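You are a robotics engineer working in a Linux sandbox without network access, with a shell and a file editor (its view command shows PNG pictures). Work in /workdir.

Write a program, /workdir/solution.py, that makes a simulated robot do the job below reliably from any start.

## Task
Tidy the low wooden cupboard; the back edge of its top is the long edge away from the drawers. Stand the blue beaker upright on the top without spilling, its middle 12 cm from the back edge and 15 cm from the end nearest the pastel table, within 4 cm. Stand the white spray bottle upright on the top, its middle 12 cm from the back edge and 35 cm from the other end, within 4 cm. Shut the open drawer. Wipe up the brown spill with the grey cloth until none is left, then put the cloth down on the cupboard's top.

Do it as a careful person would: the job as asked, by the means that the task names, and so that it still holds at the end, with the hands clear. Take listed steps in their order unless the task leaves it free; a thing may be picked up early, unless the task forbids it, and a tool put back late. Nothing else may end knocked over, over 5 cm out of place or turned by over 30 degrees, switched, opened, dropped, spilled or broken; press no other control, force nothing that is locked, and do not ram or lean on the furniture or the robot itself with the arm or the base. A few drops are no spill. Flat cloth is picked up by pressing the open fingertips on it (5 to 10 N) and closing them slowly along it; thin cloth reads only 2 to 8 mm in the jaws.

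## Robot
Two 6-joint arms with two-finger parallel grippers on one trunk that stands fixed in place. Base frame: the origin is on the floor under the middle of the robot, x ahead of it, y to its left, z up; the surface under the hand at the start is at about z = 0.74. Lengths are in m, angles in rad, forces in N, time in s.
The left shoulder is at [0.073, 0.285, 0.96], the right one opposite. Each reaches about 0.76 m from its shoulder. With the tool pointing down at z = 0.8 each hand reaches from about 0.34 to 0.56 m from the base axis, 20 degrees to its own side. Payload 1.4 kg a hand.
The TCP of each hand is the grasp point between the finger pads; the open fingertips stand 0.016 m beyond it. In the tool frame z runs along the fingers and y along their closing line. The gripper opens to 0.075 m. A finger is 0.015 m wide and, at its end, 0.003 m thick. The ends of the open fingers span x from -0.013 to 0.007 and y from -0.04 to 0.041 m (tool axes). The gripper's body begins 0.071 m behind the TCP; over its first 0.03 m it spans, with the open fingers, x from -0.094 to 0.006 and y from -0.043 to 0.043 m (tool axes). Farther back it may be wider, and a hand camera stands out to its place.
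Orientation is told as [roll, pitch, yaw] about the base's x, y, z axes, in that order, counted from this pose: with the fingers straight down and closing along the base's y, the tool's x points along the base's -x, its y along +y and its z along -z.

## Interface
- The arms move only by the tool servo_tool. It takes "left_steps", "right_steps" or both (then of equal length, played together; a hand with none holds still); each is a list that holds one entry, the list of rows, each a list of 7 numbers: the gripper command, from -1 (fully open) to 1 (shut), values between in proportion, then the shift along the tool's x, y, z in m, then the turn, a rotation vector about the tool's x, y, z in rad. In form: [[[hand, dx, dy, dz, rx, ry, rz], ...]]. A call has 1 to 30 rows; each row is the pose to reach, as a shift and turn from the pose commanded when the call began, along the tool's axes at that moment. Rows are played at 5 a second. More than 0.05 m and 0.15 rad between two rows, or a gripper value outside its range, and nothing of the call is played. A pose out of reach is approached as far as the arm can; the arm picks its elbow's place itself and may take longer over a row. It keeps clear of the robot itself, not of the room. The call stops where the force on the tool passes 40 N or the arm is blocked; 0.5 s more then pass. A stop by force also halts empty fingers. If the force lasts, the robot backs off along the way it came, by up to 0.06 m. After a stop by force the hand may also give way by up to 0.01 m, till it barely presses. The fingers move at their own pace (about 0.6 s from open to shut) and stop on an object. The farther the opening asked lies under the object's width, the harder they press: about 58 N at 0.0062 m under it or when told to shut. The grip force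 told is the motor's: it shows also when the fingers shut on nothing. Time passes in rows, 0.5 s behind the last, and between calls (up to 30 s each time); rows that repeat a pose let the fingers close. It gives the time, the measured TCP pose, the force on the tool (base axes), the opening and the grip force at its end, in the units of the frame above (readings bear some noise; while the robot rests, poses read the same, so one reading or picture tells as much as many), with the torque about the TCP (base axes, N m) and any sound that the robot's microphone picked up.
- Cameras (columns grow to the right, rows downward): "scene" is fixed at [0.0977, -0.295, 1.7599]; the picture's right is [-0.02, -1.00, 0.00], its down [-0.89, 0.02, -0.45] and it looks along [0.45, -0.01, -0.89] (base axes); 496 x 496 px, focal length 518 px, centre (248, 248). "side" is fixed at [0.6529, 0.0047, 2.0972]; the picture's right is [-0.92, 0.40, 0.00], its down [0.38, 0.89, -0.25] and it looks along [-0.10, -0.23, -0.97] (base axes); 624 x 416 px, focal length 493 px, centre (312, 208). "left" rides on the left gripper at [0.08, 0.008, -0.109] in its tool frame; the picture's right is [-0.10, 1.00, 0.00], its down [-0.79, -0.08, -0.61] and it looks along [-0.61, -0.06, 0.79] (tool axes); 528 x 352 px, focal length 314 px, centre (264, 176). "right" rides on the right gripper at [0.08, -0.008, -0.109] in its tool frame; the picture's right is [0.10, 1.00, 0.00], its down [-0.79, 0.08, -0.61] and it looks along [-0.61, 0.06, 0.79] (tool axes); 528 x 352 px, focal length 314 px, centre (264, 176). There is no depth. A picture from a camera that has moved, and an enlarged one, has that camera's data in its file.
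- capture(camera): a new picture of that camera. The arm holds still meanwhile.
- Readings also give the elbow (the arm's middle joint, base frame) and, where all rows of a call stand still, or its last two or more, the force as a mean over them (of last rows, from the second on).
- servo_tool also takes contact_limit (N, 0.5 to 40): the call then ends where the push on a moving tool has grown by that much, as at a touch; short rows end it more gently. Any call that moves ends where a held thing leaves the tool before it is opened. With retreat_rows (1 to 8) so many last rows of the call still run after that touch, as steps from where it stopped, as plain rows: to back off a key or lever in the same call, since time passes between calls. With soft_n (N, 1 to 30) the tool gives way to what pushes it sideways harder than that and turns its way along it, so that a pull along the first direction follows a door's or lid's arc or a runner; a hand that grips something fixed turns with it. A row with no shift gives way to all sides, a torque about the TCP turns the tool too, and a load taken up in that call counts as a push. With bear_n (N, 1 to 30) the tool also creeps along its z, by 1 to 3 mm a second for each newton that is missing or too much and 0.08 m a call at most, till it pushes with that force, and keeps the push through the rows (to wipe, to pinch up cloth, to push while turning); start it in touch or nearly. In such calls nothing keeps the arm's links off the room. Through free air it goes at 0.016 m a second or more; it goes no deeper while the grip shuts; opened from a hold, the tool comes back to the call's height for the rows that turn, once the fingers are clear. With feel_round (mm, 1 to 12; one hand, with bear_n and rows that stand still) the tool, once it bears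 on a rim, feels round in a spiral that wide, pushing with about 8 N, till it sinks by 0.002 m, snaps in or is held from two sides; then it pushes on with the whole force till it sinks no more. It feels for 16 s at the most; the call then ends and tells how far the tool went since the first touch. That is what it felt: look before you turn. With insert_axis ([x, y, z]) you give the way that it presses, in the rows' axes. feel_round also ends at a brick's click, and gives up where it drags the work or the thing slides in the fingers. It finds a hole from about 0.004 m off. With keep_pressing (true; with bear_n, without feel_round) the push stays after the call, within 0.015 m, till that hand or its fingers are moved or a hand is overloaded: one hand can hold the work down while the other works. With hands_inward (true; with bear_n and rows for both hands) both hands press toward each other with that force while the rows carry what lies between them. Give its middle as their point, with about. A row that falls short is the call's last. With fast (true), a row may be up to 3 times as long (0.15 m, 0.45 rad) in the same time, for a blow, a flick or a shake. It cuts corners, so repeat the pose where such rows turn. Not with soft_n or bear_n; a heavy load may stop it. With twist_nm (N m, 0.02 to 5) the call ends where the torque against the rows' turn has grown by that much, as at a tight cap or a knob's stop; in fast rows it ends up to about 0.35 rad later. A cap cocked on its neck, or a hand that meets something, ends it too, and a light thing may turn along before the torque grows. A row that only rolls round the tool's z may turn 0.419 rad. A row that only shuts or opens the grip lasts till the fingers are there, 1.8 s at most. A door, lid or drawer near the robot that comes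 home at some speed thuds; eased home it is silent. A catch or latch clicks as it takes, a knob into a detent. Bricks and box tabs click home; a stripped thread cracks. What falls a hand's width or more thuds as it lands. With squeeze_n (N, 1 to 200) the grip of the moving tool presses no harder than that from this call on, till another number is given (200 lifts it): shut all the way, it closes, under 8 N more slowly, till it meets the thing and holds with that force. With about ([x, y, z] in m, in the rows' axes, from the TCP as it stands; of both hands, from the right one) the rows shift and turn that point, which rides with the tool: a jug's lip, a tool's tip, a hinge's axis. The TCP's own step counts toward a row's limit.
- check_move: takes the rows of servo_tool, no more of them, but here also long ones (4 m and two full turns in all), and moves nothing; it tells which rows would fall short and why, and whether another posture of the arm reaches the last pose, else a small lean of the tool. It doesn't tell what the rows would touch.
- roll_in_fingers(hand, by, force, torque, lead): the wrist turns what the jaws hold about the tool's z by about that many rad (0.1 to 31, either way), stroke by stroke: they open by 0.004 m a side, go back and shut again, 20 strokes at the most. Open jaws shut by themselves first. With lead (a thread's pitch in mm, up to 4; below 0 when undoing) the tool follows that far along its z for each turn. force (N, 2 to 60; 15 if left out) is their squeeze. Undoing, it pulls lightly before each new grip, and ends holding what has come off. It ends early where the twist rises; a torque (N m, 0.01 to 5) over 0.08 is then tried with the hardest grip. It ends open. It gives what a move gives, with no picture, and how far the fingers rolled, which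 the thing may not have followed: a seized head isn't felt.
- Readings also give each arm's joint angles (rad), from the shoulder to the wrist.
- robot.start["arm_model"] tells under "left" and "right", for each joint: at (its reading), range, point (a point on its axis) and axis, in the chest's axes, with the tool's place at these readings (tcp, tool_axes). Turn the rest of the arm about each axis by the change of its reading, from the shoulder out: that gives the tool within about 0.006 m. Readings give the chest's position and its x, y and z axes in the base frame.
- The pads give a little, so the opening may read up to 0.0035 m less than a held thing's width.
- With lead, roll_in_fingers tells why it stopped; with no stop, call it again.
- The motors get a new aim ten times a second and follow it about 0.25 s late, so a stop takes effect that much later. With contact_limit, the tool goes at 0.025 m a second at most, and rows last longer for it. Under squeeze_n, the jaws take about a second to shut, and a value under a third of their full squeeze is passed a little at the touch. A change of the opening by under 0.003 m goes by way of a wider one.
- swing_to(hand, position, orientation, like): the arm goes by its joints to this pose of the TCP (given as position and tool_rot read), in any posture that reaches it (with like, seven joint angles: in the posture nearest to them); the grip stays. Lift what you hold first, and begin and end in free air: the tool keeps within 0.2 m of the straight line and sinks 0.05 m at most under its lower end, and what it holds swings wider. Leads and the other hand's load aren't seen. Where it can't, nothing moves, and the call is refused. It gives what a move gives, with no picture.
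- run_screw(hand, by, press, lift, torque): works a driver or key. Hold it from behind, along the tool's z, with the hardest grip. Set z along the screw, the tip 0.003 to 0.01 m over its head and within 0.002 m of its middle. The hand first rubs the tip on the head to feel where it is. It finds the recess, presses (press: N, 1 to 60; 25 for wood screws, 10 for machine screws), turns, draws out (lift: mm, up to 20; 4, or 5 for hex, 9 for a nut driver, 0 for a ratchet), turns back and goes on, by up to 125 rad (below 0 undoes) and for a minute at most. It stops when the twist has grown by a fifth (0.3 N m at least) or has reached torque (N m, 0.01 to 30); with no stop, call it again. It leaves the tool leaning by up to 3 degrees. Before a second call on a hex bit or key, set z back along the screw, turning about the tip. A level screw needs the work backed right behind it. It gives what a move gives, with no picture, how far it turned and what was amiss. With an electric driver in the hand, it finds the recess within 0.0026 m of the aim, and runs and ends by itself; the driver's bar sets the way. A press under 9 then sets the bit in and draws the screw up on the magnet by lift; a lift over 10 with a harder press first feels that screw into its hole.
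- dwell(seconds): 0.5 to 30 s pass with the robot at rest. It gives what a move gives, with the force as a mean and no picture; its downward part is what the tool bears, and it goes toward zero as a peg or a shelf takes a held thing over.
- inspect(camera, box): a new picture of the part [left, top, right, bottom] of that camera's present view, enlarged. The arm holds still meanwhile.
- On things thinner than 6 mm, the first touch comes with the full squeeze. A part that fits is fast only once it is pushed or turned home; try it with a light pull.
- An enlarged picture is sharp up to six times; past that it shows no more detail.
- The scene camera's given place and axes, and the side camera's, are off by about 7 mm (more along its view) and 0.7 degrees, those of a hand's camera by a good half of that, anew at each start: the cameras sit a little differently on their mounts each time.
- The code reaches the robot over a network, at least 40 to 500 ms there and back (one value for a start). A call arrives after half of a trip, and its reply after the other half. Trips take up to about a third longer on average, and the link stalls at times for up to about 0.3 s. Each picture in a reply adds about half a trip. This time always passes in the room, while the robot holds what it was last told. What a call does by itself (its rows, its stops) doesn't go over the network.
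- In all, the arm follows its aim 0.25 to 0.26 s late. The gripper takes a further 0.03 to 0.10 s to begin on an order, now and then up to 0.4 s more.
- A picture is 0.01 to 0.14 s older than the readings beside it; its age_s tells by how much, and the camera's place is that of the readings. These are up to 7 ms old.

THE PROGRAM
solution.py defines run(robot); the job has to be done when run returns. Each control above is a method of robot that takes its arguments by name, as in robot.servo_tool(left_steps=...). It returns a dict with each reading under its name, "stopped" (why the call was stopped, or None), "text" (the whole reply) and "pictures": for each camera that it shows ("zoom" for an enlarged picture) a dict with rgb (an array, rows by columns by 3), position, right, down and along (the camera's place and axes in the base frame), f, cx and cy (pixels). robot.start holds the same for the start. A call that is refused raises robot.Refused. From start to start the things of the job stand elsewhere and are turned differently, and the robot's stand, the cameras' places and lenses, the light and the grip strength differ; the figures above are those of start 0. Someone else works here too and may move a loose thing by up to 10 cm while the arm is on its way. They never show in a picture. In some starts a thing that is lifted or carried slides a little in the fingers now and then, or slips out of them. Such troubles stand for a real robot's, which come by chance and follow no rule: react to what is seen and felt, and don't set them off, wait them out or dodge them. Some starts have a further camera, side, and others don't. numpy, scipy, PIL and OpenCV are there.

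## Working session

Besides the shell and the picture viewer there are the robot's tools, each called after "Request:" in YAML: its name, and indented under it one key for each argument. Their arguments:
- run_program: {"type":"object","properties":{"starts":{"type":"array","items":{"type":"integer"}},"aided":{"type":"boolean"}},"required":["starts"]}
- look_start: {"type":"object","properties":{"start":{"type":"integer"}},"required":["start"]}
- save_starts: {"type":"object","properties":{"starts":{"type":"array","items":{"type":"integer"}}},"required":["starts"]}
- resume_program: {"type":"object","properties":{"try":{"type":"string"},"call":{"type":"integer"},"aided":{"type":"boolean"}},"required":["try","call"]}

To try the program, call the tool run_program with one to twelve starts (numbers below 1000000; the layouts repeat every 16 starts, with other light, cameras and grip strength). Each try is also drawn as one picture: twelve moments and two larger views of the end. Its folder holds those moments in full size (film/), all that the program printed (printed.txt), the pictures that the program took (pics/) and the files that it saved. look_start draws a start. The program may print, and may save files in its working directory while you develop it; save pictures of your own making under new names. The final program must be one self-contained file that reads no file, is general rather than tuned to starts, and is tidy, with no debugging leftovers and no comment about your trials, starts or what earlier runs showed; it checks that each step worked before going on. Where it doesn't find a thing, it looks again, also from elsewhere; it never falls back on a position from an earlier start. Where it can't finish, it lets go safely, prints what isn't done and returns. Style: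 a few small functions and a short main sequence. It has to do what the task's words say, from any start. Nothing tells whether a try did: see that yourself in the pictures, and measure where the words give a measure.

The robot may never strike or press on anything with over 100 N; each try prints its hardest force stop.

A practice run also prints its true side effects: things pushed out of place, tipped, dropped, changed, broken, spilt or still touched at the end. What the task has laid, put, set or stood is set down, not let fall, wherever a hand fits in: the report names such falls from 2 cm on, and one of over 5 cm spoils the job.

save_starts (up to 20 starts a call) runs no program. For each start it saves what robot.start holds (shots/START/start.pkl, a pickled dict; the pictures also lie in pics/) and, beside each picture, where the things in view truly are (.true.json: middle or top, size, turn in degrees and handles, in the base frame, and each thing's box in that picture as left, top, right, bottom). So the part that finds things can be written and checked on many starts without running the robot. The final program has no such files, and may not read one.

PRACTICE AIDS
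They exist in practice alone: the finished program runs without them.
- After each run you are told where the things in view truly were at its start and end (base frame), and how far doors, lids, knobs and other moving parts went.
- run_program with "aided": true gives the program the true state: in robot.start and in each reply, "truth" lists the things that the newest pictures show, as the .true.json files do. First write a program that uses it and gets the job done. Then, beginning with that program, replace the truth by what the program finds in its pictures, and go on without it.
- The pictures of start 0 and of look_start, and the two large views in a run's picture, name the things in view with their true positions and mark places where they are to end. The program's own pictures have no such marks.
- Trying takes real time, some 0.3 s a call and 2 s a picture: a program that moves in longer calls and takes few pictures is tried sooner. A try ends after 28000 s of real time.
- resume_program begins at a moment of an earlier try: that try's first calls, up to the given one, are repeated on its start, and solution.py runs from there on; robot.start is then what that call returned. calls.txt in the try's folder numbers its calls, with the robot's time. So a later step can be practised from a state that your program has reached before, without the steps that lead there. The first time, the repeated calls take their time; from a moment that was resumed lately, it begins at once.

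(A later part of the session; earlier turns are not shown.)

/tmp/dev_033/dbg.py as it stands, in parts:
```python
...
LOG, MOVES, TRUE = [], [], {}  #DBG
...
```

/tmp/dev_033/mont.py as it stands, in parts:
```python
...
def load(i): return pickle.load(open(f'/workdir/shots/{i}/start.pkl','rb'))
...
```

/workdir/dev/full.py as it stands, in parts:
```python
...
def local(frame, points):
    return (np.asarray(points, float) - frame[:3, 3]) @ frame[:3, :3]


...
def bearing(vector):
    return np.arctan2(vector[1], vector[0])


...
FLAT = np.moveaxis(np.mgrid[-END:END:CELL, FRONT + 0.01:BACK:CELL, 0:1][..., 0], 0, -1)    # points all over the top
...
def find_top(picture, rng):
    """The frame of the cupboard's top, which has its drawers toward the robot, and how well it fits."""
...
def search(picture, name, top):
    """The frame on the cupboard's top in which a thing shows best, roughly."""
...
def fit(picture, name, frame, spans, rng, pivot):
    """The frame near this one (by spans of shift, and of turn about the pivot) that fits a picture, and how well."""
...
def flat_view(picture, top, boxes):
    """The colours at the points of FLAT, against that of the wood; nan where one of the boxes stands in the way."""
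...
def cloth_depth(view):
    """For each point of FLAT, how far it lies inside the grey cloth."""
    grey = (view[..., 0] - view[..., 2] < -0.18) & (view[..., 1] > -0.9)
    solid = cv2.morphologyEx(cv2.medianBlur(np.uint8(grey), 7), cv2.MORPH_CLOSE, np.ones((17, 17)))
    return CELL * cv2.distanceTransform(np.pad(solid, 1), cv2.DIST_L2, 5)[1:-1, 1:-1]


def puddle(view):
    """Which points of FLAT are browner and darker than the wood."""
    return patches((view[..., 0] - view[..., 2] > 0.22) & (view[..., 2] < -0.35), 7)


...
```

```bash
cd /workdir/dev; cat p5_steps.py; cat dbg.py; cat x_test.py
```

```text
# ---------------------------------------------------------------- standing the beaker and the bottle

def rim_pinch(frame, yaw, tilt, wall, _):
    """Tool poses that pinch the beaker's left or right wall at the rim, and how good they are."""
    depth = np.minimum(0.024, 0.05 / np.tan(tilt))
    tip = np.column_stack([np.minimum(0.031 * tilt - 0.018, 0.011), np.copysign(0.043, wall), 0.13 - depth, np.ones(len(yaw))])
    tips = (pose(frame[:3, 3], yaw) @ tip[..., None])[:, :3, 0]
    return tip_at(tips, yaw, tilt), -0.02 * (tilt - 0.45) ** 2


def shoulder_grip(frame, yaw, tilt, depth, height):
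    """Level tool poses that grip the bottle under its head, and how good they are: its flat sides hold best."""
    turn = yaw - bearing(frame[:3, 0])
    long, wide = (np.interp(height, BODY[:, 0], BODY[:, k]) for k in (1, 2))
    half = np.hypot(long * np.sin(turn), wide * np.cos(turn))
    tangent = np.abs((long ** 2 - wide ** 2) * np.sin(turn) * np.cos(turn)) / half
    tools = tip_at(frame[:3, 3] + depth[:, None] * heading(yaw) + height[:, None] * UP, yaw, tilt)
    x, y, z = (place(np.linalg.inv(tools) @ frame, np.vstack([TRIGGER, HEEL])) - TIP).transpose(2, 0, 1)
    head = np.max([half[:, None] - np.abs(y), z, (1.05 * z - x - 0.015) / 1.45], 0).min(1)
    margins = np.minimum([OPEN / 2 - half, depth - tangent, head], 0.014)
    return tools, 2 * margins.min(0) + margins.mean(0) - 0.03 * np.sin(turn) ** 2 - 0.1 * (tilt - 1.62) ** 2


# low and high bound what poses takes after the yaw; far, near and away are the hand's stand-offs (up, back).
Grasp = namedtuple('Grasp', 'poses low high height weight gaps release tapers far near away goal')
GRASPS = {'beaker': Grasp(rim_pinch, low=(0.1, -1, 0), high=(1.35, 1, 0), height=0.12, weight=4.5,
                          gaps=(0.0015, 0.027), release=OPEN, tapers=False,
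                          far=(0, 0.13), near=(0.025, 0.04), away=(0.07, 0), goal=(END - 0.15, BACK - 0.12, 0)),
          'bottle': Grasp(shoulder_grip, low=(1.45, 0.006, 0.135), high=(1.8, 0.02, 0.166), height=0.16, weight=10.0,
                          gaps=(0.022, 0.062), release=0.024, tapers=True,
                          far=(0, 0.135), near=(0, 0.075), away=(0, 0.07), goal=(0.35 - END, BACK - 0.12, 0))}
Carry = namedtuple('Carry', 'value arm choice way')
LIFT = 0.025


def backed(tools, up, back):
    return shifted(tools, up * UP - back * tools[..., :3, 2])


def detour(cell, name, shift):
    """The shift half way along a carry that keeps a thing clear of the others."""
    for bow in (0, 0.04, -0.04, 0.08, -0.08):
        half = shift / 2 + bow * cell.top[:3, 1]
        line = cell.things[name][:3, 3] + np.vstack([np.linspace(0 * half, half, 8), np.linspace(half, shift, 8)])
        if clearance(np.column_stack([line + LIFT * UP, np.full(16, 0.055)]), cell.boxes(name)) > 0:
            return half
    return shift / 2


def plan_carry(arm, name, frame, like=None):
    """The best way to look at a thing, take it, carry it to its goal and leave it."""
    cell, grasp, side, start = arm.cell, GRASPS[name], arm.side, frame[:3, 3]
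    shift = place(cell.top, grasp.goal) - cell.things[name][:3, 3]
    half, obstacles = detour(cell, name, shift), arm.obstacles(name)
    first, last = bearing(start - SHOULDER[side]), bearing(start + shift - SHOULDER[side])
    axis = start - arm.offset / 2             # the thing truly stands between where scene and hand show it

    def ways(p):
        take, quality = grasp.poses(frame, first + p[:, 0], *p[:, 3:].T)
        turn, short = last + p[:, 1] - first - p[:, 0], p[:, 2:3] * heading(last)
        over, leave = (pose(axis + by - part * short, part * turn) @ shifted(take, -axis) for by, part in ((half, 0.5), (shift, 1)))
        way = [backed(take, *grasp.far), backed(take, *grasp.near), take,
               *shifted(np.array([take, over, leave]), LIFT * UP), leave, backed(leave, *grasp.away)]
        return np.stack(way, 1), quality

    def value(p):
        way, quality = ways(p)
        postures = inverse(side, way[:, 3:6])
        loaded = slack(postures + give(side, postures, (grasp.weight + 1) * UP)).reshape(len(p), -1).min(1)
        elbow = postures[:, 2].reshape(len(p), -1).min(1)
        return (np.minimum(way_room(side, way, OPEN, obstacles), 0.03) + quality - 0.3 * np.maximum(0.03 - loaded, 0)
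                - 0.15 * np.maximum(0.85 - elbow, 0) ** 2 - 0.01 * (p[:, :2] ** 2).sum(1) - 20 * p[:, 2] ** 2)

    low, high = np.array([(-0.9, -0.9, 0, *grasp.low), (0.9, 0.9, 0.015, *grasp.high)])
    if like is not None:
        low, high = np.clip([like - 0.2 * (high - low), like + 0.2 * (high - low)], low, high)
    worth, choice = best(value, low, high, cell.rng, 250, 10)
    way = ways(choice[None])[0]  #DBG
    say('plan', name, side, round(worth, 4), choice, 'turn', round(np.degrees(first + choice[0] - bearing(frame[:3, 0])) % 360), 'room', way_room(side, way, OPEN, obstacles), 'elbow', inverse(side, way)[:, 2].round(2))  #DBG
    return Carry(worth, arm, choice, ways(choice[None])[0][0])


def feasible(*plans):
    plan = max(plans, key=lambda each: each.value)
    if plan.value < -0.3:
        raise Trouble('out of reach')
    return plan


def approach(cell, name):
    """Bring the better hand close to a thing, till its camera shows it where expected; the plan from there on."""
    plan = feasible(*(plan_carry(arm, name, shifted(cell.things[name], arm.offset)) for arm in cell.arms))
    arm = plan.arm
    arm.travel(inverse(arm.side, plan.way[0])[0])
    for look in range(4):
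        expected, far = shifted(cell.things[name], arm.offset), plan.way[0]
        frame = sight(arm, name, 0.025 if look else 0.055)
        if apart(frame, expected) > 0.065:
            break
        plan = feasible(plan_carry(arm, name, frame, plan.choice))
        if look and apart(frame, expected) < 0.015:
            return plan
        arm.move(far, plan.way[0])
        arm.settle(plan.way[1])
    raise Trouble(f'the {name} has been moved')


def check_hold(arm, name, least, most):
    if not least < arm.reading('finger_gap') < most:
        raise Trouble(f'the {name} is not in the fingers')


def carry(arm, name, way):
    """Lift, carry and set down in one call. What tapers is first lifted on the spot, to let it settle in the fingers."""
    grasp = GRASPS[name]
    bear, rest = grasp.weight * UP, 0 * UP
    check_hold(arm, name, *grasp.gaps)
    if grasp.tapers:
        arm.stroke(way[0], (way[1], bear, 8), (way[0], rest, 8))
        check_hold(arm, name, *grasp.gaps)
        way = shifted(way, max((arm.tool - way[0])[2, 3], 0) * UP)
    arm.stroke(way[0], (way[1], bear, 6), (way[2], bear, 8), (way[3], bear, 8), (way[4], rest, 8))


def stand(cell, name):
    """Carry a thing low over the top to its goal."""
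    plan = approach(cell, name)
    arm, grasp = plan.arm, GRASPS[name]
    arm.settle(plan.way[1])
    arm.settle(plan.way[2], step=0.012)
    cell.picture(arm.side)  #DBG
    held = np.linalg.inv(arm.tool) @ cell.things[name]
    try:
        arm.grip(0)
        carry(arm, name, plan.way[2:])
        cell.picture(arm.side)  #DBG
    finally:
        cell.things[name] = arm.tool @ held
        arm.relax()
        arm.grip(min(arm.reading('finger_gap') + grasp.release, OPEN))
        arm.move(backed(arm.tool, *grasp.away), step=0.012)


def stands(cell, name, within):
    frame = find(cell, name, partial(spot, name=name))
    say('OFF', name, local(cell.top, frame[:3, 3]) - GRASPS[name].goal)  #DBG
    return apart(frame, cell.top @ pose(GRASPS[name].goal)) < within


# ---------------------------------------------------------------- shutting the drawer

Push = namedtuple('Push', 'value arm way')


def plan_push(arm):
    """The best way for the shut fingers to push the drawer's front home."""
    cell, side, inward = arm.cell, arm.side, arm.cell.top[:3, 1]
    top = shifted(cell.top, arm.offset / 2 - 0.007 * cell.pushes * UP)
    gaps = cell.drawer * np.array([1, 1, 0.5, 0]) + [0.06, 0, 0, 0]

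    def ways(p):
        tools = []
        for gap in gaps:
            yaw, tilt, roll = (p[:, 5:] + gap / gaps[0] * (p[:, 2:5] - p[:, 5:])).T
            tip = place(top, np.column_stack([p[:, 0], np.full(len(p), FRONT - gap), p[:, 1] - TOP]))
            tool = tool_pose(tip, bearing(inward) + yaw, tilt, roll)
            tools.append(shifted(tool, -TIP[2] * tool[:, :3, 2]))
        return np.stack(tools, 1)

    def value(p):
        way = ways(p)
        room = np.min([way_room(side, way[:, k:k + 1], 0, TRUNK + furniture(top, min(gap, cell.drawer)), fingers=False)
                       for k, gap in enumerate(gaps)], 0)
        postures = inverse(side, way[:, 1:])
        loaded = postures + give(side, postures, 22 * inward)
        bend = np.linalg.norm(forward(side, loaded)[0][:, :3, 2] - way[:, 1:, :3, 2].reshape(-1, 3), axis=1)
        flaws = (0.1 * np.maximum(0.8 - postures[:, 2], 0) ** 2 + 0.2 * np.maximum(-slack(loaded), 0)
                 + 0.2 * np.maximum(0.1 - slack(postures), 0) + 0.1 * np.maximum(bend - 0.3, 0)
                 + 0.03 * ramp(hardness(side, postures, inward), 400, 1500))
        return (np.minimum(room, 0.03) - flaws.reshape(len(p), -1).max(1) - 0.15 * (p[:, 1] - 0.44)
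                - 0.01 * ((p[:, 2:5] - p[:, 5:]) ** 2).sum(1))

    worth, choice = best(value, (-0.36, 0.42, *(-1.2, 0.3, -2.5) * 2), (0.36, 0.46, *(1.2, 1.5, 2.5) * 2), cell.rng, 400, 12)
    q = inverse(side, ways(choice[None])); say('plan push', side, round(worth, 4), choice, 'hard', hardness(side, q, inward).round(), 'elbow', q[:, 2].round(2), 'slack', slack(q).round(2), 'bend', np.linalg.norm(forward(side, q + give(side, q, 22 * inward))[0][:, :3, 2] - forward(side, q)[0][:, :3, 2], axis=1).round(2), 'room', [way_room(side, ways(choice[None])[:, k:k + 1], 0, TRUNK + furniture(top, min(gap, cell.drawer)), fingers=False).round(3)[0].item() for k, gap in enumerate(gaps)])  #DBG
    return Push(worth, arm, ways(choice[None])[0])


def shut_drawer(cell):
    plan = feasible(*map(plan_push, cell.arms))
    arm, inward = plan.arm, cell.top[:3, 1]
    arm.travel(inverse(arm.side, plan.way[0])[0], 0)
    arm.settle(plan.way[0])
    cell.pushes += 1
    cell.latched = arm.press(through(*plan.way, shifted(plan.way[-1], 0.04 * inward)), inward, 28)
    arm.relax()
    arm.move(*[tool for tool in plan.way[:0:-1] if (arm.tool - tool)[:3, 3] @ inward > 0.01], plan.way[0])


def drawer_is_shut(cell):
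    if cell.pushes:
        cell.drawer = drawer_gap(cell.picture('scene'), cell.top) or (0 if cell.latched else 0.02)
    else:
        cell.drawer = find(cell, 'open drawer', lambda _, picture: drawer_gap(picture, cell.top))
    return not cell.drawer


# ---------------------------------------------------------------- wiping

Wipe = namedtuple('Wipe', 'value arm pinch rest rub')


def see_cloth(cell, picture):
    """How far each point of FLAT lies inside the cloth, if the picture shows it."""
    depth = cloth_depth(open_view(cell, picture))
    say('cloth', depth.max(), FLAT[np.unravel_index(depth.argmax(), depth.shape)])  #DBG
    if depth.max() > 0.025:
        return depth


def see_spill(cell, picture):
    """Which points of FLAT the spill covers, if the picture shows it."""
    count, labels, sizes, _ = cv2.connectedComponentsWithStats(np.uint8(puddle(open_view(cell, picture))))
    if count > 1:
        return labels == 1 + sizes[1:, cv2.CC_STAT_AREA].argmax()


def plan_wipe(arm, middle, radius, corners):
    """The best tool poses to pinch the cloth near its middle, to put it back, and to rub between the corners."""
    cell, side, obstacles = arm.cell, arm.side, arm.obstacles()
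    spots, corners = (place(cell.top, points) + arm.offset for points in ([middle, cell.cloth_place], corners))

    def ways(p):
        holds = [tip_at(at + p[:, :1] * heading(p[:, 1]), bearing(at - SHOULDER[side]) + p[:, 2], p[:, 3]) for at in spots]
        rubs = [tip_at(corner, bearing(corners.mean(0) - SHOULDER[side]) + p[:, 4], p[:, 5]) for corner in corners]
        return np.stack(holds + rubs, 1)

    def value(p):
        way = ways(p)
        stations = np.concatenate([shifted(way[:, :2], 0.07 * UP), shifted(way, 0.02 * UP)], 1)
        room = way_room(side, stations.reshape(-1, 1, 4, 4), OPEN, obstacles).reshape(len(p), -1).min(1)
        postures = inverse(side, way)
        flaws = (0.05 * np.maximum(0.9 - postures[:, 2], 0) ** 2
                 + 0.3 * np.maximum(0.03 - slack(postures + give(side, postures, -9 * UP)), 0))
        return (np.minimum(room, 0.015) - flaws.reshape(len(p), -1).max(1)
                - 0.01 * ((p[:, 2:] - (0, 0.15, 0, 0.15)) ** 2).sum(1) - p[:, 0] ** 2)

    worth, choice = best(value, (0, -4, -1, 0, -1, 0), (max(radius - 0.055, 0), 4, 1, 1.1, 1, 1), cell.rng, 250)
    say('plan wipe', side, round(worth, 4), choice)  #DBG
    return Wipe(worth, arm, *ways(choice[None])[0, :3])


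def touch_down(arm, tool, force):
    """Go down onto the top near this pose and press on it; the pose reached."""
    arm.settle(shifted(tool, 0.035 * UP), 0.006)
    arm.press(between(shifted(tool, 0.035 * UP), shifted(tool, -0.05 * UP)), -UP, force)
    return shifted(tool, (arm.tool - tool)[2, 3] * UP)


def pinch_cloth(arm, tool):
    """Press the open fingertips on the cloth and close them slowly along it; the pose in which they did."""
    tool = touch_down(arm, tool, 3)
    arm.stroke(tool, (tool, -8 * UP, 4), (tool, -8 * UP, 22), (tool, 0 * UP, 3), force=-4 * UP,
               gaps=np.interp(np.arange(29), (6, 22), (OPEN, 0)))
    arm.grip(0)
    return tool


def raster(corners):
    """Points that zigzag over the rectangle of these corners, first one way and then the other."""
    points = []
    for first, second, third, fourth in (corners, corners[[2, 1, 0, 3]]):
        lanes = int(np.linalg.norm(fourth - first) / 0.03) + 2
        for lane, ends in enumerate(zip(np.linspace(first, fourth, lanes), np.linspace(second, third, lanes))):
            points += ends[::-1] if lane % 2 else ends
    return np.array(points)


def reach_cloth(cell, corners):
    """Bring the better hand over the cloth; the plan from there on."""
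    depth = find(cell, 'cloth', see_cloth)
    middle = FLAT[depth > 0.9 * depth.max()].mean(0)
    if cell.cloth_place is None:
        away = middle - corners.mean(0)
        cell.cloth_place = np.clip(corners.mean(0) + away * max(0.26 / np.linalg.norm(away), 1),
                                   (0.15 - END, FRONT + 0.14, 0), (END - 0.15, BACK - 0.14, 0))
    plan = feasible(*(plan_wipe(arm, middle, depth.max(), corners) for arm in cell.arms))
    plan.arm.travel(inverse(plan.arm.side, shifted(plan.pinch, 0.07 * UP))[0])
    picture = cell.picture('scene')
    bare = sample(picture, colours(picture)['wood'], place(cell.top, FLAT[depth > 0.02])[:, None][::4]) > 0.7
    say('bare', bare.mean())  #DBG
    if bare.mean() > 0.1:
        raise Trouble('the cloth has been moved')
    return plan


def wipe(cell):
    """Rub the cloth over all that is left of the spill, and put it back."""
    (left, front, _), (right, back, _) = cell.stains.min(0) - 0.02, cell.stains.max(0) + 0.02
    corners = np.array([(left, front, 0), (right, front, 0), (right, back, 0), (left, back, 0)])
    plan = reach_cloth(cell, corners)
    arm, high = plan.arm, 0.05 * UP
    try:
        level = (pinch_cloth(arm, plan.pinch) - plan.pinch)[2, 3] * UP
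        check_hold(arm, 'cloth', 0.0015, OPEN)
        arm.move(shifted(arm.tool, high), shifted(plan.rub, level + high))
        rub = touch_down(arm, shifted(plan.rub, level), 0)
        for point in raster(corners)[1:]:
            check_hold(arm, 'cloth', 0.0015, OPEN)
            arm.rub(shifted(rub, cell.top[:3, :3] @ (point - corners[0])), 5)
        arm.move(shifted(arm.tool, high), shifted(plan.rest, level + high))
        arm.settle(shifted(plan.rest, level + 0.012 * UP), 0.006, 0.01)
    finally:
        arm.relax()
        arm.grip(OPEN)
        arm.move(shifted(arm.tool, 0.07 * UP))


def is_clean(cell):
    """Whether bare wood shows where the spill was, and the cloth lies on the top."""
    if cell.spill is None:
        cell.spill = find(cell, 'spill', see_spill)
        cell.stains = FLAT[cell.spill]
        return False
    view = flat_view(close_up(cell, place(cell.top, FLAT[grown(cell.spill, 0.09)])), cell.top, [])
    cell.stains = FLAT[stains(view) & grown(cell.spill, 0.015) | (cloth_depth(view) > 0) & cell.spill]
    say('stains', len(cell.stains), cell.stains.mean(0) if len(cell.stains) else '')  #DBG
    return not len(cell.stains) and find(cell, 'cloth', see_cloth).any()


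# ---------------------------------------------------------------- the job

def placing(name, within):
    return f'stand the {name} at its place', partial(stands, name=name, within=within), partial(stand, name=name)


# A step is (title, check, action); at the end the standing things are checked once more.
STEPS = (placing('beaker', 0.027), placing('bottle', 0.027),
         ('shut the drawer', drawer_is_shut, shut_drawer),
         ('wipe up the spill and put the cloth down', is_clean, wipe),
         placing('beaker', 0.035), placing('bottle', 0.035))


def achieve(cell, check, action=None, tries=6):
    """Act until a look with both arms out of the way shows the step done."""
    for left in range(tries, -1, -1):
        try:
            park(cell)
            if check(cell):
                return True
            if left:
                spot_all(cell, cell.picture('scene'))
                action(cell)
        except (Trouble, cell.robot.Refused) as trouble:
            print('Trouble:', trouble)
            say('TROUBLE', trouble)  #DBG
        finally:  #DBG
            dump()  #DBG
    return False


def run(robot):
    cell = Cell(robot)
    survey(cell, robot.start['pictures']['scene'])
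    if not achieve(cell, sees_cupboard, tries=0):
        print('Not done: the whole job')
        return
    done = {}
    for title, check, action in STEPS:
        say('STEP', title)  #DBG
        done[title] = achieve(cell, check, action)
    for title in done:
        print('Done:' if done[title] else 'Not done:', title)
import pickle  #DBG
np.set_printoptions(precision=4, suppress=True, linewidth=250)  #DBG
LOG, MOVES, TRUE = [], [], {}  #DBG
def say(*a): print(*a, file=open('trace.txt', 'a'))  #DBG
def dump(): pickle.dump((LOG, MOVES), open('log.pkl', 'wb'))  #DBG
def note(cell, cam, pic, r):  #DBG
    tr = r.get('truth', [])  #DBG
    LOG.append((str(len(LOG)), cam, pic, {a.side: a.tool for a in cell.arms}, tr))  #DBG
    say('PIC', len(LOG) - 1, cam, [(t['name'][-6:], t['centre'], t.get('tilt'), t.get('now')) for t in tr if t['name'] in ('water beaker', 'cleaning spray', 'top low cupboard drawer', 'sponge', 'dusting rag')])  #DBG

# fault injection: exercise the recovery paths
_spot_all, _rub, _views, STATE = spot_all, Arm.rub, views, {'fake': {'beaker': 1, 'bottle': 1}, 'rubs': 0}
_approach = approach
def approach(cell, name):
    if STATE['fake'][name]:
        STATE['fake'][name] = 0
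        a = np.random.default_rng(int(1e4 * cell.top[0, 3])).uniform(0, 6.28) + len(name) * (name == 'beaker')
        for k in range(12):
            d = 0.08 * heading(np.array(a + k * 0.5))
            p = local(cell.top, cell.things[name][:3, 3] + d)
            if abs(p[0]) < 0.39 and abs(p[1]) < 0.18: break
        say('FAKE', name, d, p)
        cell.things[name] = shifted(cell.things[name], d)
    return _approach(cell, name)
def rub(self, target, force):
    STATE['rubs'] += 1
    if STATE['rubs'] == (2 if abs(self.cell.top[1, 3] + 0.435) > 0.04 else 7):
        say('FAKE drop'); self.relax(); self.grip(OPEN); self.move(shifted(self.tool, 0.05 * UP)); self.grip(0); return
    _rub(self, target, force)
Arm.rub = rub
```

```bash
cd /workdir; ls runs | tail -20; cut -c1-330 runs/036_start10/trace.txt | head -70; cat dev/sh.py
```

```text
033_start67
033_start70
033_start81
033_start93
034_start0
034_start1
034_start15
034_start2
034_start4
034_start8
035_start0
035_start1
035_start10
035_start2
035_start47
035_start52
036_start0
036_start10
036_start2
036_start8
drawer edge 0.4462135 0.096
spot beaker 0.26 [-0.0005  0.1885 -0.    ]
spot bottle 0.29 [-0.224   0.1584  0.    ]
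spot sponge 0.21 [ 0.1465 -0.0254  0.    ]
    l 12 t 15.2 [0.3128, 0.2985, 1.1473] err [-1. -2. -0.] F [-0.8, 0.1, -0.5] gap 0.0748 q [-0.   -0.75  1.99  0.76 -0.   -0.  ] lag [-5.  3. -9. 13. -2. -2.]   
    r 23 t 20.6 [-0.0435, -0.5288, 1.149] err [2. 2. 2.] F [1.1, -0.8, 4.2] gap 0.0749 q [-2.   -0.76  1.99  0.76  0.01 -0.01] lag [ 0. -6. -7. 13. 11. -9.]   
PIC 0 scene []
drawer edge 0.4575681 0.094
spot beaker 0.25 [0.0057 0.1883 0.    ]
spot bottle 0.3 [-0.218   0.1579 -0.    ]
spot sponge 0.34 [ 0.1533 -0.0259  0.    ]
STEP stand the beaker at its place
PIC 1 scene []
spot beaker 0.25 [ 0.0057  0.1883 -0.    ]
OFF beaker [-0.2943  0.0733 -0.    ]
PIC 2 scene []
spot beaker 0.25 [ 0.0055  0.1883 -0.    ]
spot bottle 0.3 [-0.218   0.1578 -0.    ]
spot sponge 0.34 [ 0.1533 -0.0258 -0.    ]
FAKE beaker [0.0199 0.0775 0.    ] [-0.0639  0.1484 -0.    ]
plan beaker left -1.3309 [-0.0006 -0.0022  0.      0.3245  0.6652  0.    ] turn 81 room [-1.2] elbow [0.24 0.24 0.24 0.24 0.24 0.24 0.24 0.24]
plan beaker right 0.0286 [-0.0867  0.0068  0.      0.7048 -0.9533  0.    ] turn 113 room [0.0683] elbow [1.31 1.01 0.92 0.84 1.49 1.61 1.66 1.49]
    r 25 t 55.9 [0.5574, -0.4897, 0.9654] err [ -2. -10.   4.] F [-10.8, 2.9, -3.3] gap 0.0749 q [-0.36  0.54  1.31  0.58 -0.01  0.02] lag [-21.  -5.  -3.  -1.   5.  -1.]   
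PIC 3 scene []
spot beaker 0.06 [ 0.006   0.1943 -0.    ]
PIC 4 right []
sight beaker 0.38 [-0.0309 -0.0878  0.0295] [  0.3  -0.5 -10.5] 
TROUBLE the beaker is not where it was
    r 23 t 64.3 [0.0082, -0.553, 1.1527] err [ 6. -6.  5.] F [1.3, -0.8, 3.6] gap 0.0749 q [-1.76 -0.74  1.99  0.73 -0.02 -0.  ] lag [ 37.  10.  -9. -19. -17.  -2.]   
PIC 5 scene []
spot beaker 0.25 [0.0058 0.1883 0.    ]
OFF beaker [-0.2942  0.0733  0.    ]
PIC 6 scene []
spot beaker 0.25 [0.0056 0.1883 0.    ]
spot bottle 0.3 [-0.218   0.1579  0.    ]
spot sponge 0.34 [ 0.1534 -0.0257  0.    ]
plan beaker left -1.3309 [-0.0009 -0.0006  0.      0.3248 -0.4069  0.    ] turn 79 room [-1.2] elbow [0.24 0.24 0.24 0.24 0.24 0.24 0.24 0.24]
plan beaker right 0.0283 [ 0.0937 -0.0012  0.0001  0.7345  0.9599  0.    ] turn 117 room [0.0607] elbow [1.35 1.02 0.91 0.84 1.43 1.65 1.7  1.54]
    r 23 t 86.6 [0.5614, -0.4834, 0.9581] err [-3. -4. -1.] F [-7.9, 2.8, -1.1] gap 0.0749 q [-0.36  0.53  1.36  0.51  0.02  0.  ] lag [-11.  -7.  14.  -6.  -0.  25.]   
PIC 7 scene []
spot beaker 0.03 [-0.3861  0.0559 -0.    ]
PIC 8 right []
sight beaker 0.56 [ 0.001  -0.0234  0.0209] [ 1.7 -5.4 -8.1] 
plan beaker right 0.0273 [0.1115 0.0011 0.     0.8029 0.6989 0.    ] turn 116 room [0.0618] elbow [1.39 1.04 0.92 0.83 1.42 1.62 1.67 1.51]
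    r 2 t 93.9 [0.5607, -0.5035, 0.9628] err [ -1.  -3. -11.] F [6.6, -2.7, 1.9] gap 0.0749 q [-0.4   0.52  1.38  0.46  0.05 -0.02] lag [-8. 24. -7.  7.  1. 22.]   
    r 4 t 95.4 [0.6219, -0.527, 0.9411] err [-1. -6.  5.] F [-12.7, 5.0, -2.1] gap 0.0749 q [-0.39  0.8   1.03  0.5   0.04 -0.02] lag [-12.  -5.  -6.   0.   3.  19.]   
    r 1 t 96.4 [0.623, -0.5251, 0.94] err [ 0. -4.  4.] F [2.3, -0.4, 2.2] gap 0.0749 q [-0.39  0.8   1.03  0.49  0.04 -0.03] lag [-16.  -8.  -8.  -3.   5.  24.]   
    r 1 t 97.3 [0.6231, -0.5207, 0.9351] err [ 0.  0. -1.] F [-10.5, 3.0, -1.0] gap 0.0749 q [-0.38  0.81  1.04  0.5   0.04 -0.04] lag [-14.  -6.  -7.  -2.   5.  23.]   
PIC 9 scene []
spot beaker 0.1 [0.012  0.1928 0.    ]
PIC 10 right []
sight beaker 0.73 [-0.0007 -0.0023 -0.0049] [ 0.8 -5.9 -4.8] 
plan beaker right 0.0274 [0.1111 0.0005 0.     0.7982 0.8601 0.    ] turn 116 room [0.0617] elbow [1.39 1.04 0.92 0.83 1.42 1.62 1.67 1.51]
    r 1 t 104.6 [0.6232, -0.5212, 0.9326] err [1. 2. 2.] F [0.4, -0.6, 2.0] gap 0.0749 q [-0.38  0.81  1.04  0.49  0.04 -0.04] lag [-11. -10.  -6.  -4.   5.  22.]   
    r 6 t 106.6 [0.6454, -0.5286, 0.8728] err [-4.  4. -5.] F [-5.4, 1.5, 0.6] gap 0.0749 q [-0.38  0.98  0.95  0.42  0.04 -0.04] lag [-10. -20.  30. -12.   7.  20.]   
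    r 1 t 107.5 [0.6522, -0.532, 0.8797] err [3. 1. 2.] F [-14.1, 6.6, -1.5] gap 0.0749 q [-0.38  1.    0.9   0.43  0.04 -0.04] lag [ -8. -13.  10. -10.   9.  18.]   
    r 1 t 108.5 [0.6514, -0.5336, 0.8793] err [ 2. -1.  1.] F [-6.3, 2.0, -0.2] gap 0.0749 q [-0.38  1.    0.9   0.43  0.03 -0.04] lag [-8. -7. -2. -7.  2. 17.]   
PIC 11 right []
    r 1 t 110.5 [0.6507, -0.534, 0.879] err [ 1. -1.  1.] F [-5.3, 2.1, -0.3] gap 0.0049 q [-0.38  1.    0.9   0.44  0.03 -0.04] lag [-8. -7. -2. -4.  4. 17.]   
    r 30 t 114.4 [0.5477, -0.6253, 0.923] err [143.  80.  45.] F [-4.8, 2.2, -0.9] gap 0.0 q [-0.58  0.67  1.36  0.23 -0.03  0.02] lag [ 262.   88. -295.  116.   39.  -18.]  stopped in row 16 (right hand): the held thing left the tool; the commanded pose is now the measured one ['stopped in row 16 (right hand): the held thing le
PIC 12 right []
    r 1 t 115.7 [0.5506, -0.6228, 0.9221] err [ 3.  2. -1.] F [-8.3, 4.7, -1.2] gap 0.0 q [-0.57  0.68  1.35  0.24 -0.04  0.01] lag [ 1. -5. -4.  4.  4.  5.]   
    r 1 t 117.0 [0.551, -0.6232, 0.9218] err [ 3.  2. -1.] F [-5.2, 2.6, 0.1] gap 0.075 q [-0.57  0.68  1.35  0.24 -0.04  0.01] lag [ 1. -2. -6.  4.  4.  2.]   
    r 6 t 119.0 [0.5552, -0.6229, 0.9915] err [ 4.  0. -0.] F [-6.1, 3.9, -2.8] gap 0.075 q [-0.57  0.67  1.08  0.52 -0.04 -0.  ] lag [ -3.   5. -17.   2.   8.   5.]   
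    r 22 t 124.2 [0.0063, -0.5499, 1.1569] err [ 4. -3. 10.] F [1.8, -1.0, 2.9] gap 0.075 q [-1.77 -0.74  1.97  0.75 -0.01 -0.01] lag [ 27.  12. -31.   4. -10. -12.]   
PIC 13 scene []
spot beaker 0.24 [ 0.0405  0.1834 -0.    ]
OFF beaker [-0.2595  0.0684 -0.    ]
PIC 14 scene []
spot beaker 0.24 [0.041  0.1827 0.    ]
"""sh.py run:idx,idx ... -> v.png"""
import sys,pickle,cv2,numpy as np
from util import tile
ims=[]
for spec in sys.argv[1:]:
    f,ks=spec.split(':'); LOG=pickle.load(open(f'/workdir/runs/{f}/log.pkl','rb'))[0]
    for k in map(int,ks.split(',')):
        im=cv2.resize(LOG[k][2]['rgb'][:,:,::-1],(396,264),interpolation=cv2.INTER_AREA); cv2.putText(im,f'{f}:{k} {LOG[k][1]}',(2,258),0,0.5,(0,255,255),1); ims.append(im)
cv2.imwrite('v.png',tile(ims,4))
```

```bash
cd /workdir/dev; export OMP_NUM_THREADS=1; python sh.py 036_start10:10,11,12,13; sed -n 70,110p ../runs/036_start10/trace.txt | cut -c1-260; ls ../runs/036_start10 ../runs/036_start10/film; cat ../runs/036_start10/printed.txt
```

```text
spot beaker 0.24 [0.041  0.1827 0.    ]
spot bottle 0.3 [-0.2179  0.1577  0.    ]
spot sponge 0.34 [ 0.1532 -0.0258  0.    ]
plan beaker left -1.3309 [ 0.0005  0.0036  0.      0.3265 -0.5463  0.    ] turn 81 room [-1.2] elbow [0.24 0.24 0.24 0.24 0.24 0.24 0.24 0.24]
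plan beaker right 0.0283 [0.0896 0.0022 0.0001 0.7345 1.     0.    ] turn 115 room [0.0933] elbow [1.32 1.01 0.92 0.84 1.34 1.53 1.58 1.4 ]
    r 22 t 146.4 [0.5361, -0.5284, 0.9713] err [-7. -8. -4.] F [-7.6, 3.8, -2.1] gap 0.075 q [-0.45  0.51  1.35  0.56  0.02 -0.  ] lag [-19.  -8.  26. -13.   0.  16.]   
PIC 15 scene []
spot beaker 0.11 [ 0.039  0.189 -0.   ]
PIC 16 right []
sight beaker 0.62 [0.0007 0.0002 0.0059] [ 0.3 -5.3 -5.8] 
plan beaker right 0.0282 [0.0974 0.0001 0.     0.7434 0.8861 0.    ] turn 116 room [0.0939] elbow [1.32 1.01 0.93 0.84 1.34 1.52 1.58 1.4 ]
    r 1 t 153.5 [0.5388, -0.5274, 0.9745] err [-3. -7. -6.] F [2.8, -1.3, 1.5] gap 0.075 q [-0.45  0.51  1.34  0.56  0.03 -0.01] lag [-15.   4.  16. -14.   2.  15.]   
    r 4 t 155.2 [0.5966, -0.5521, 0.9382] err [-2. -8. -1.] F [-12.6, 6.1, -2.7] gap 0.075 q [-0.44  0.79  1.03  0.56  0.03 -0.01] lag [-14.  -5.  18. -27.   3.  13.]   
    r 1 t 156.2 [0.5981, -0.5452, 0.9387] err [-0. -1. -0.] F [-6.8, 2.5, -2.2] gap 0.075 q [-0.43  0.8   1.    0.61  0.03 -0.02] lag [-14.   4.  -0.  -7.   5.  17.]   
PIC 17 scene []
spot beaker 0.12 [ 0.0469  0.1876 -0.    ]
PIC 18 right []
sight beaker 0.74 [-0.0011 -0.001  -0.0061] [ 0.2 -5.3 -4.3] 
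plan beaker right 0.0283 [ 0.0967 -0.0013  0.      0.7331  0.7675  0.    ] turn 116 room [0.0935] elbow [1.32 1.01 0.92 0.84 1.34 1.53 1.58 1.4 ]
    r 1 t 163.5 [0.5984, -0.5458, 0.9379] err [ 1. -1.  5.] F [-0.5, -0.6, 0.9] gap 0.075 q [-0.44  0.81  0.99  0.61  0.03 -0.02] lag [-14.  -3.  -3.  -7.   6.  16.]   
    r 1 t 164.5 [0.5974, -0.5449, 0.9331] err [-0.  0.  0.] F [1.1, -0.7, 1.3] gap 0.075 q [-0.43  0.81  1.    0.6   0.02 -0.02] lag [-14.   0.  -8.  -1.   8.  16.]   
    r 6 t 166.4 [0.6185, -0.554, 0.8729] err [-4.  2. -5.] F [-9.6, 3.9, -0.9] gap 0.075 q [-0.43  0.97  0.94  0.51  0.02 -0.02] lag [-14.  -5.  17.  -7.   9.  14.]   
    r 1 t 167.4 [0.625, -0.5568, 0.8789] err [ 3. -1.  1.] F [8.2, -3.3, 1.1] gap 0.075 q [-0.43  0.98  0.92  0.5   0.02 -0.02] lag [-14.   3.   5. -15.   8.  15.]   
    r 1 t 168.3 [0.6237, -0.5558, 0.8762] err [ 1. -0. -2.] F [11.7, -6.5, 1.4] gap 0.075 q [-0.43  0.98  0.92  0.5   0.02 -0.02] lag [-12.   9.   4. -19.   5.  14.]   
PIC 19 right []
    r 1 t 170.1 [0.622, -0.5544, 0.8729] err [-0.  1. -5.] F [-1.4, 0.7, -0.5] gap 0.0049 q [-0.43  0.98  0.93  0.5   0.02 -0.02] lag [-12.   9.  12. -19.  10.  21.]   
    r 30 t 177.0 [0.4032, -0.6974, 0.8738] err [-1.  9. -5.] F [0.0, 0.7, 1.2] gap 0.0048 q [-0.85  0.6   1.58  0.26 -0.05  0.07] lag [-7. -0. 10. 15. 17. 16.]   
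PIC 20 right []
    r 1 t 178.2 [0.4039, -0.6962, 0.8735] err [ 1.  1. -0.] F [-2.5, 2.7, 1.7] gap 0.0048 q [-0.85  0.6   1.58  0.26 -0.05  0.07] lag [-11.   2.   6. -11.   7.  16.]   
    r 1 t 179.6 [0.4036, -0.696, 0.873] err [ 0.  1. -1.] F [-0.4, -0.4, 0.3] gap 0.0747 q [-0.85  0.6   1.59  0.26 -0.05  0.07] lag [-11.   2.   8. -11.   6.  16.]   
    r 6 t 181.5 [0.4005, -0.692, 0.9271] err [ -3.   4. -16.] F [0.2, -0.4, -2.3] gap 0.0747 q [-0.84  0.55  1.44  0.5  -0.05  0.06] lag [-13.  17.  33. -22.   8.  14.]   
    r 18 t 185.9 [0.0049, -0.5513, 1.1563] err [ 3. -4.  9.] F [2.1, -0.6, 2.5] gap 0.0747 q [-1.8  -0.75  1.99  0.72  0.02  0.01] lag [ -5.   1. -10. -26.  25.   7.]   
PIC 21 scene []
spot beaker 0.24 [0.2792 0.1083 0.    ]
OFF beaker [-0.0208 -0.0067  0.    ]
STEP stand the bottle at its place
PIC 22 scene []
spot bottle 0.3 [-0.2179  0.1578  0.    ]
OFF bottle [-0.1179  0.0428  0.    ]
PIC 23 scene []
spot beaker 0.24 [ 0.2792  0.1083 -0.    ]
../runs/036_start10:
calls.txt
film
film.png
log.pkl
pics
printed.txt
solution.py
trace.txt

../runs/036_start10/film:
00_0s.png
01_56s.png
02_97s.png
03_126s.png
04_188s.png
05_242s.png
06_334s.png
07_390s.png
08_460s.png
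09_488s.png
10_576s.png
11_579s.png
Trouble: the beaker is not where it was
Trouble: the bottle has been moved
Trouble: the cloth is not in the fingers
Done: stand the beaker at its place
Done: stand the bottle at its place
Done: shut the drawer
Done: wipe up the spill and put the cloth down
```

View /workdir/dev/v.png

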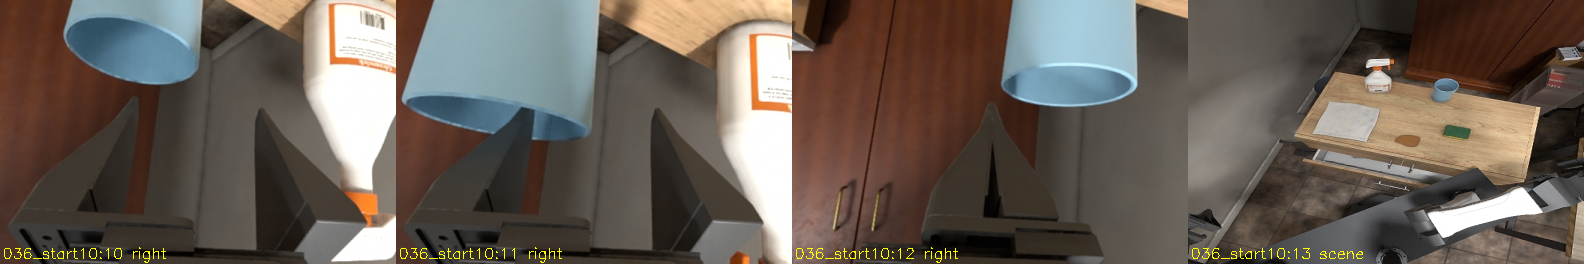

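```bash
cd /workdir/dev; export OMP_NUM_THREADS=1; cat t_al.py | head -20; cat > t_spg.py <<'E'
import sys,pickle,glob,numpy as np
src=open('full.py').read()
exec(src); exec(open('dbg.py').read())
say=lambda *a:None
rng=np.random.default_rng(0)
for f in sorted(sum([glob.glob(f'/workdir/runs/{r}_start*') for r in sys.argv[1:]],[])):
    try: LOG=pickle.load(open(f+'/log.pkl','rb'))[0]
    except Exception as e: continue
    sc=[l[2] for l in LOG if l[1]=='scene']
    top,_=find_top(sc[0],rng)
    out=[]
    for p in (sc[0],sc[-1]):
        rough=search(p,'sponge',top)
        fr,m=fit(p,'sponge',rough,(0.015,0.015,0,0,0,0.3),rng,rough[:3,3])
        out.append((local(top,fr[:3,3]),np.degrees(bearing(fr[:3,0])),m))
    v=flat_view(sc[0],top,[])
    c,l,s,_=cv2.connectedComponentsWithStats(np.uint8(puddle(v)))
    sp=FLAT[l==1+s[1:,4].argmax()]
    d=cloth_depth(v); cl=FLAT[d>0.9*d.max()].mean(0)
    print(f[-14:],'sponge',out[0][0][:2].round(3),'moved',(1000*(out[1][0]-out[0][0])[:2]).round(),'turn',round((out[1][1]-out[0][1]+90)%180-90),'m',round(out[0][2],2),round(out[1][2],2),'spill',sp.mean(0)[:2].round(3),np.ptp(sp,axis=0)[:2].round(3),'rel',(out[0][0]-sp.mean(0))[:2].round(3),'cloth',cl[:2].round(2),flush=True)
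E
timeout 550 python t_spg.py 033 036 035 032
```

```text
import sys,time,os
exec(open('full.py').read()); exec(open('dbg.py').read())
from util import tile
np.set_printoptions(precision=3,suppress=True)
OUT=[]
say=lambda *a:OUT.append(a)
rng=np.random.default_rng(0); ims=[]
for d in sys.argv[1:]:
    L=pickle.load(open(f'/workdir/runs/{d}/log.pkl','rb'))[0]
    top=find_top(L[0][2],rng)[0]; ref={}
    for l in L:
        pic=l[2]; OUT.clear()
        if l[1]!='scene': pic=aligned(pic,top,0.025 if l[1]=='side' else 0.12,rng)
        if pic is None: print(d,l[0],l[1],'NONE',OUT[0][1:]); continue
        row=[]
        for n in ('beaker','bottle'):
            r=search(pic,n,top); f,m=fit(pic,n,r,(0.015,0.015,0,0,0,0.3),rng,r[:3,3]); p=local(top,f[:3,3])[:2]
            ref.setdefault(n,p); row.append(f'{n} {m:.2f} {(1000*(p-ref[n])).round()}')
        print(d,l[0],l[1],OUT[0][1:] if OUT else '',*row)
        if l[1]!='scene':
ns/032_start17 sponge [ 0.2   -0.059] moved [-0. -0.] turn 0 m 0.5 0.5 spill [-0.011 -0.124] [0.083 0.062] rel [0.212 0.065] cloth [-0.27 -0.08]
ns/032_start19 sponge [ 0.299 -0.022] moved [ 0. -0.] turn 0 m 0.32 0.32 spill [-0.018 -0.124] [0.087 0.066] rel [0.316 0.102] cloth [-0.28 -0.07]
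ns/032_start21 sponge [ 0.298 -0.041] moved [-0.  0.] turn 0 m 0.24 0.24 spill [-0.015 -0.135] [0.089 0.066] rel [0.313 0.094] cloth [-0.28 -0.08]
ns/032_start23 sponge [ 0.202 -0.064] moved [-0. -0.] turn 0 m 0.6 0.61 spill [-0.011 -0.128] [0.087 0.068] rel [0.214 0.064] cloth [-0.28 -0.08]
ns/032_start24 sponge [0.205 0.019] moved [-0.  0.] turn 0 m 0.4 0.41 spill [-0.015 -0.125] [0.086 0.064] rel [0.22  0.144] cloth [-0.28 -0.08]
ns/032_start26 sponge [ 0.153 -0.026] moved [0. 0.] turn 0 m 0.31 0.31 spill [-0.013 -0.129] [0.087 0.066] rel [0.167 0.103] cloth [-0.28 -0.08]
ns/032_start28 sponge [ 0.274 -0.029] moved [-0.  0.] turn 0 m 0.35 0.35 spill [-0.011 -0.133] [0.088 0.068] rel [0.284 0.104] cloth [-0.28 -0.08]
ns/032_start29 sponge [ 0.28  -0.034] moved [-0.  0.] turn 0 m 0.26 0.26 spill [-0.019 -0.128] [0.087 0.066] rel [0.299 0.093] cloth [-0.28 -0.08]
ns/032_start30 sponge [ 0.254 -0.037] moved [-0. -0.] turn 0 m 0.31 0.3 spill [-0.008 -0.132] [0.087 0.064] rel [0.262 0.095] cloth [-0.28 -0.08]
ns/032_start31 sponge [0.211 0.024] moved [0. 0.] turn 0 m 0.33 0.33 spill [-0.014 -0.134] [0.089 0.068] rel [0.225 0.158] cloth [-0.28 -0.08]
ns/032_start36 sponge [ 0.278 -0.035] moved [0. 0.] turn 0 m 0.35 0.33 spill [-0.02  -0.129] [0.086 0.064] rel [0.297 0.094] cloth [-0.28 -0.08]
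uns/032_start6 sponge [ 0.122 -0.037] moved [-0.  0.] turn 0 m 0.31 0.31 spill [-0.014 -0.133] [0.089 0.068] rel [0.135 0.096] cloth [-0.28 -0.08]
s/033_start112 sponge [ 0.125 -0.031] moved [ 2. -1.] turn 5 m 0.47 0.46 spill [-0.013 -0.132] [0.089 0.068] rel [0.139 0.1  ] cloth [-0.28 -0.08]
ns/033_start39 sponge [ 0.205 -0.065] moved [0. 0.] turn 0 m 0.66 0.66 spill [-0.011 -0.13 ] [0.091 0.068] rel [0.216 0.064] cloth [-0.28 -0.08]
ns/033_start41 sponge [ 0.153 -0.034] moved [0. 0.] turn 0 m 0.61 0.61 spill [-0.015 -0.132] [0.089 0.068] rel [0.169 0.098] cloth [-0.28 -0.08]
ns/033_start47 sponge [0.197 0.028] moved [0. 0.] turn 0 m 0.3 0.3 spill [-0.016 -0.129] [0.087 0.066] rel [0.213 0.157] cloth [-0.28 -0.08]
ns/033_start50 sponge [ 0.295 -0.035] moved [-0. -0.] turn -1 m 0.47 0.47 spill [-0.015 -0.13 ] [0.086 0.066] rel [0.31  0.095] cloth [-0.28 -0.08]
ns/033_start52 sponge [ 0.29  -0.039] moved [-16. -15.] turn 89 m 0.14 0.15 spill [-0.013 -0.133] [0.089 0.068] rel [0.303 0.094] cloth [-0.28 -0.08]
ns/033_start56 sponge [0.216 0.019] moved [ 0. -0.] turn 0 m 0.33 0.33 spill [-0.012 -0.134] [0.09  0.068] rel [0.228 0.153] cloth [-0.28 -0.08]
ns/033_start60 sponge [ 0.268 -0.025] moved [-0. -0.] turn 0 m 0.31 0.31 spill [-0.016 -0.129] [0.087 0.068] rel [0.284 0.104] cloth [-0.28 -0.08]
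ns/033_start67 sponge [ 0.299 -0.039] moved [-0. -0.] turn 0 m 0.32 0.32 spill [-0.014 -0.133] [0.089 0.068] rel [0.313 0.094] cloth [-0.28 -0.08]
ns/033_start70 sponge [ 0.121 -0.034] moved [9. 3.] turn 6 m 0.33 0.32 spill [-0.011 -0.129] [0.087 0.066] rel [0.132 0.095] cloth [-0.27 -0.08]
ns/033_start81 sponge [ 0.197 -0.057] moved [-0. -0.] turn 0 m 0.38 0.39 spill [-0.017 -0.134] [0.089 0.068] rel [0.215 0.077] cloth [-0.29 -0.07]
ns/033_start93 sponge [0.289 0.012] moved [0. 0.] turn 0 m 0.19 0.19 spill [-0.016 -0.131] [0.087 0.068] rel [0.305 0.143] cloth [-0.28 -0.08]
uns/035_start0 sponge [ 0.123 -0.032] moved [ 0. -0.] turn 0 m 0.54 0.54 spill [-0.017 -0.129] [0.089 0.068] rel [0.14  0.097] cloth [-0.28 -0.08]
uns/035_start1 sponge [ 0.197 -0.061] moved [-0. -0.] turn 0 m 0.52 0.52 spill [-0.016 -0.125] [0.084 0.063] rel [0.214 0.064] cloth [-0.27 -0.08]
ns/035_start10 sponge [ 0.153 -0.026] moved [16.  6.] turn 8 m 0.34 0.3 spill [-0.011 -0.127] [0.087 0.066] rel [0.165 0.101] cloth [-0.27 -0.08]
uns/035_start2 sponge [ 0.285 -0.034] moved [0. 0.] turn 0 m 0.45 0.45 spill [-0.018 -0.137] [0.089 0.068] rel [0.303 0.102] cloth [-0.28 -0.08]
ns/035_start47 sponge [0.197 0.027] moved [ 0. -0.] turn 0 m 0.46 0.46 spill [-0.017 -0.129] [0.086 0.066] rel [0.214 0.156] cloth [-0.28 -0.08]
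ns/035_start52 sponge [ 0.29 -0.04] moved [-1.  0.] turn -1 m 0.14 0.26 spill [-0.014 -0.133] [0.089 0.068] rel [0.303 0.093] cloth [-0.28 -0.08]
uns/036_start0 sponge [ 0.123 -0.032] moved [36. 25.] turn 21 m 0.54 0.46 spill [-0.017 -0.129] [0.089 0.068] rel [0.14  0.097] cloth [-0.28 -0.08]
ns/036_start10 sponge [ 0.153 -0.026] moved [ 2. -2.] turn 7 m 0.34 0.31 spill [-0.011 -0.127] [0.087 0.066] rel [0.165 0.101] cloth [-0.27 -0.08]
uns/036_start2 sponge [ 0.285 -0.035] moved [0. 0.] turn 0 m 0.45 0.45 spill [-0.018 -0.137] [0.089 0.068] rel [0.303 0.102] cloth [-0.28 -0.09]
uns/036_start8 sponge [0.201 0.02 ] moved [-0.  0.] turn 0 m 0.43 0.43 spill [-0.014 -0.128] [0.087 0.064] rel [0.215 0.148] cloth [-0.28 -0.08]
```

```bash
cd /workdir/runs; grep -c . 03[2-6]*/trace.txt | wc -l; grep -H "MOVED\|TROUBLE\|left the tool" 0[23][0-9]_*/trace.txt | cut -c1-150 | grep -v "^034\|^035\|^036" | tail -40; grep -H "^stains" 03[23]*/trace.txt | awk '{print $1,$2}' | cut -c1-60 | tr '\n' ';'
```

```text
40
031_start14/trace.txt:TROUBLE the bottle is not in the fingers
031_start6/trace.txt:TROUBLE the bottle is not where it was
031_start6/trace.txt:TROUBLE the bottle is not where it was
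031_start6/trace.txt:TROUBLE the bottle is not where it was
031_start6/trace.txt:TROUBLE the bottle is not where it was
031_start6/trace.txt:TROUBLE the bottle is not where it was
031_start7/trace.txt:    l 29 t 211.0 [0.2455, 0.5771, 0.7628] err [-2.  4.  3.] F [-2.8, -1.8, 3.5] gap 0.0084 q [ 0.98  0.56  2.04  0.39  0.01 -0.  
032_start23/trace.txt:TROUBLE out of reach
032_start23/trace.txt:TROUBLE out of reach
032_start23/trace.txt:TROUBLE out of reach
032_start23/trace.txt:TROUBLE out of reach
032_start23/trace.txt:TROUBLE out of reach
033_start67/trace.txt:    r 30 t 189.7 [0.7595, -0.2916, 1.0315] err [ 30.   7. 143.] F [-3.8, -0.1, 0.0] gap 0.0001 q [ 0.02  1.03  1.31 -1.21 -0.04 
032_start17/trace.txt:stains 0;032_start19/trace.txt:stains 0;032_start21/trace.txt:stains 0;032_start23/trace.txt:stains 0;032_start24/trace.txt:stains 0;032_start26/trace.txt:stains 0;032_start28/trace.txt:stains 0;032_start29/trace.txt:stains 0;032_start30/trace.txt:stains 0;032_start31/trace.txt:stains 0;032_start36/trace.txt:stains 0;032_start6/trace.txt:stains 0;033_start112/trace.txt:stains 0;033_start39/trace.txt:stains 0;033_start41/trace.txt:stains 0;033_start47/trace.txt:stains 0;033_start50/trace.txt:stains 0;033_start52/trace.txt:stains 0;033_start56/trace.txt:stains 0;033_start60/trace.txt:stains 0;033_start67/trace.txt:stains 0;033_start70/trace.txt:stains 0;033_start81/trace.txt:stains 0;033_start93/trace.txt:stains 0;
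```

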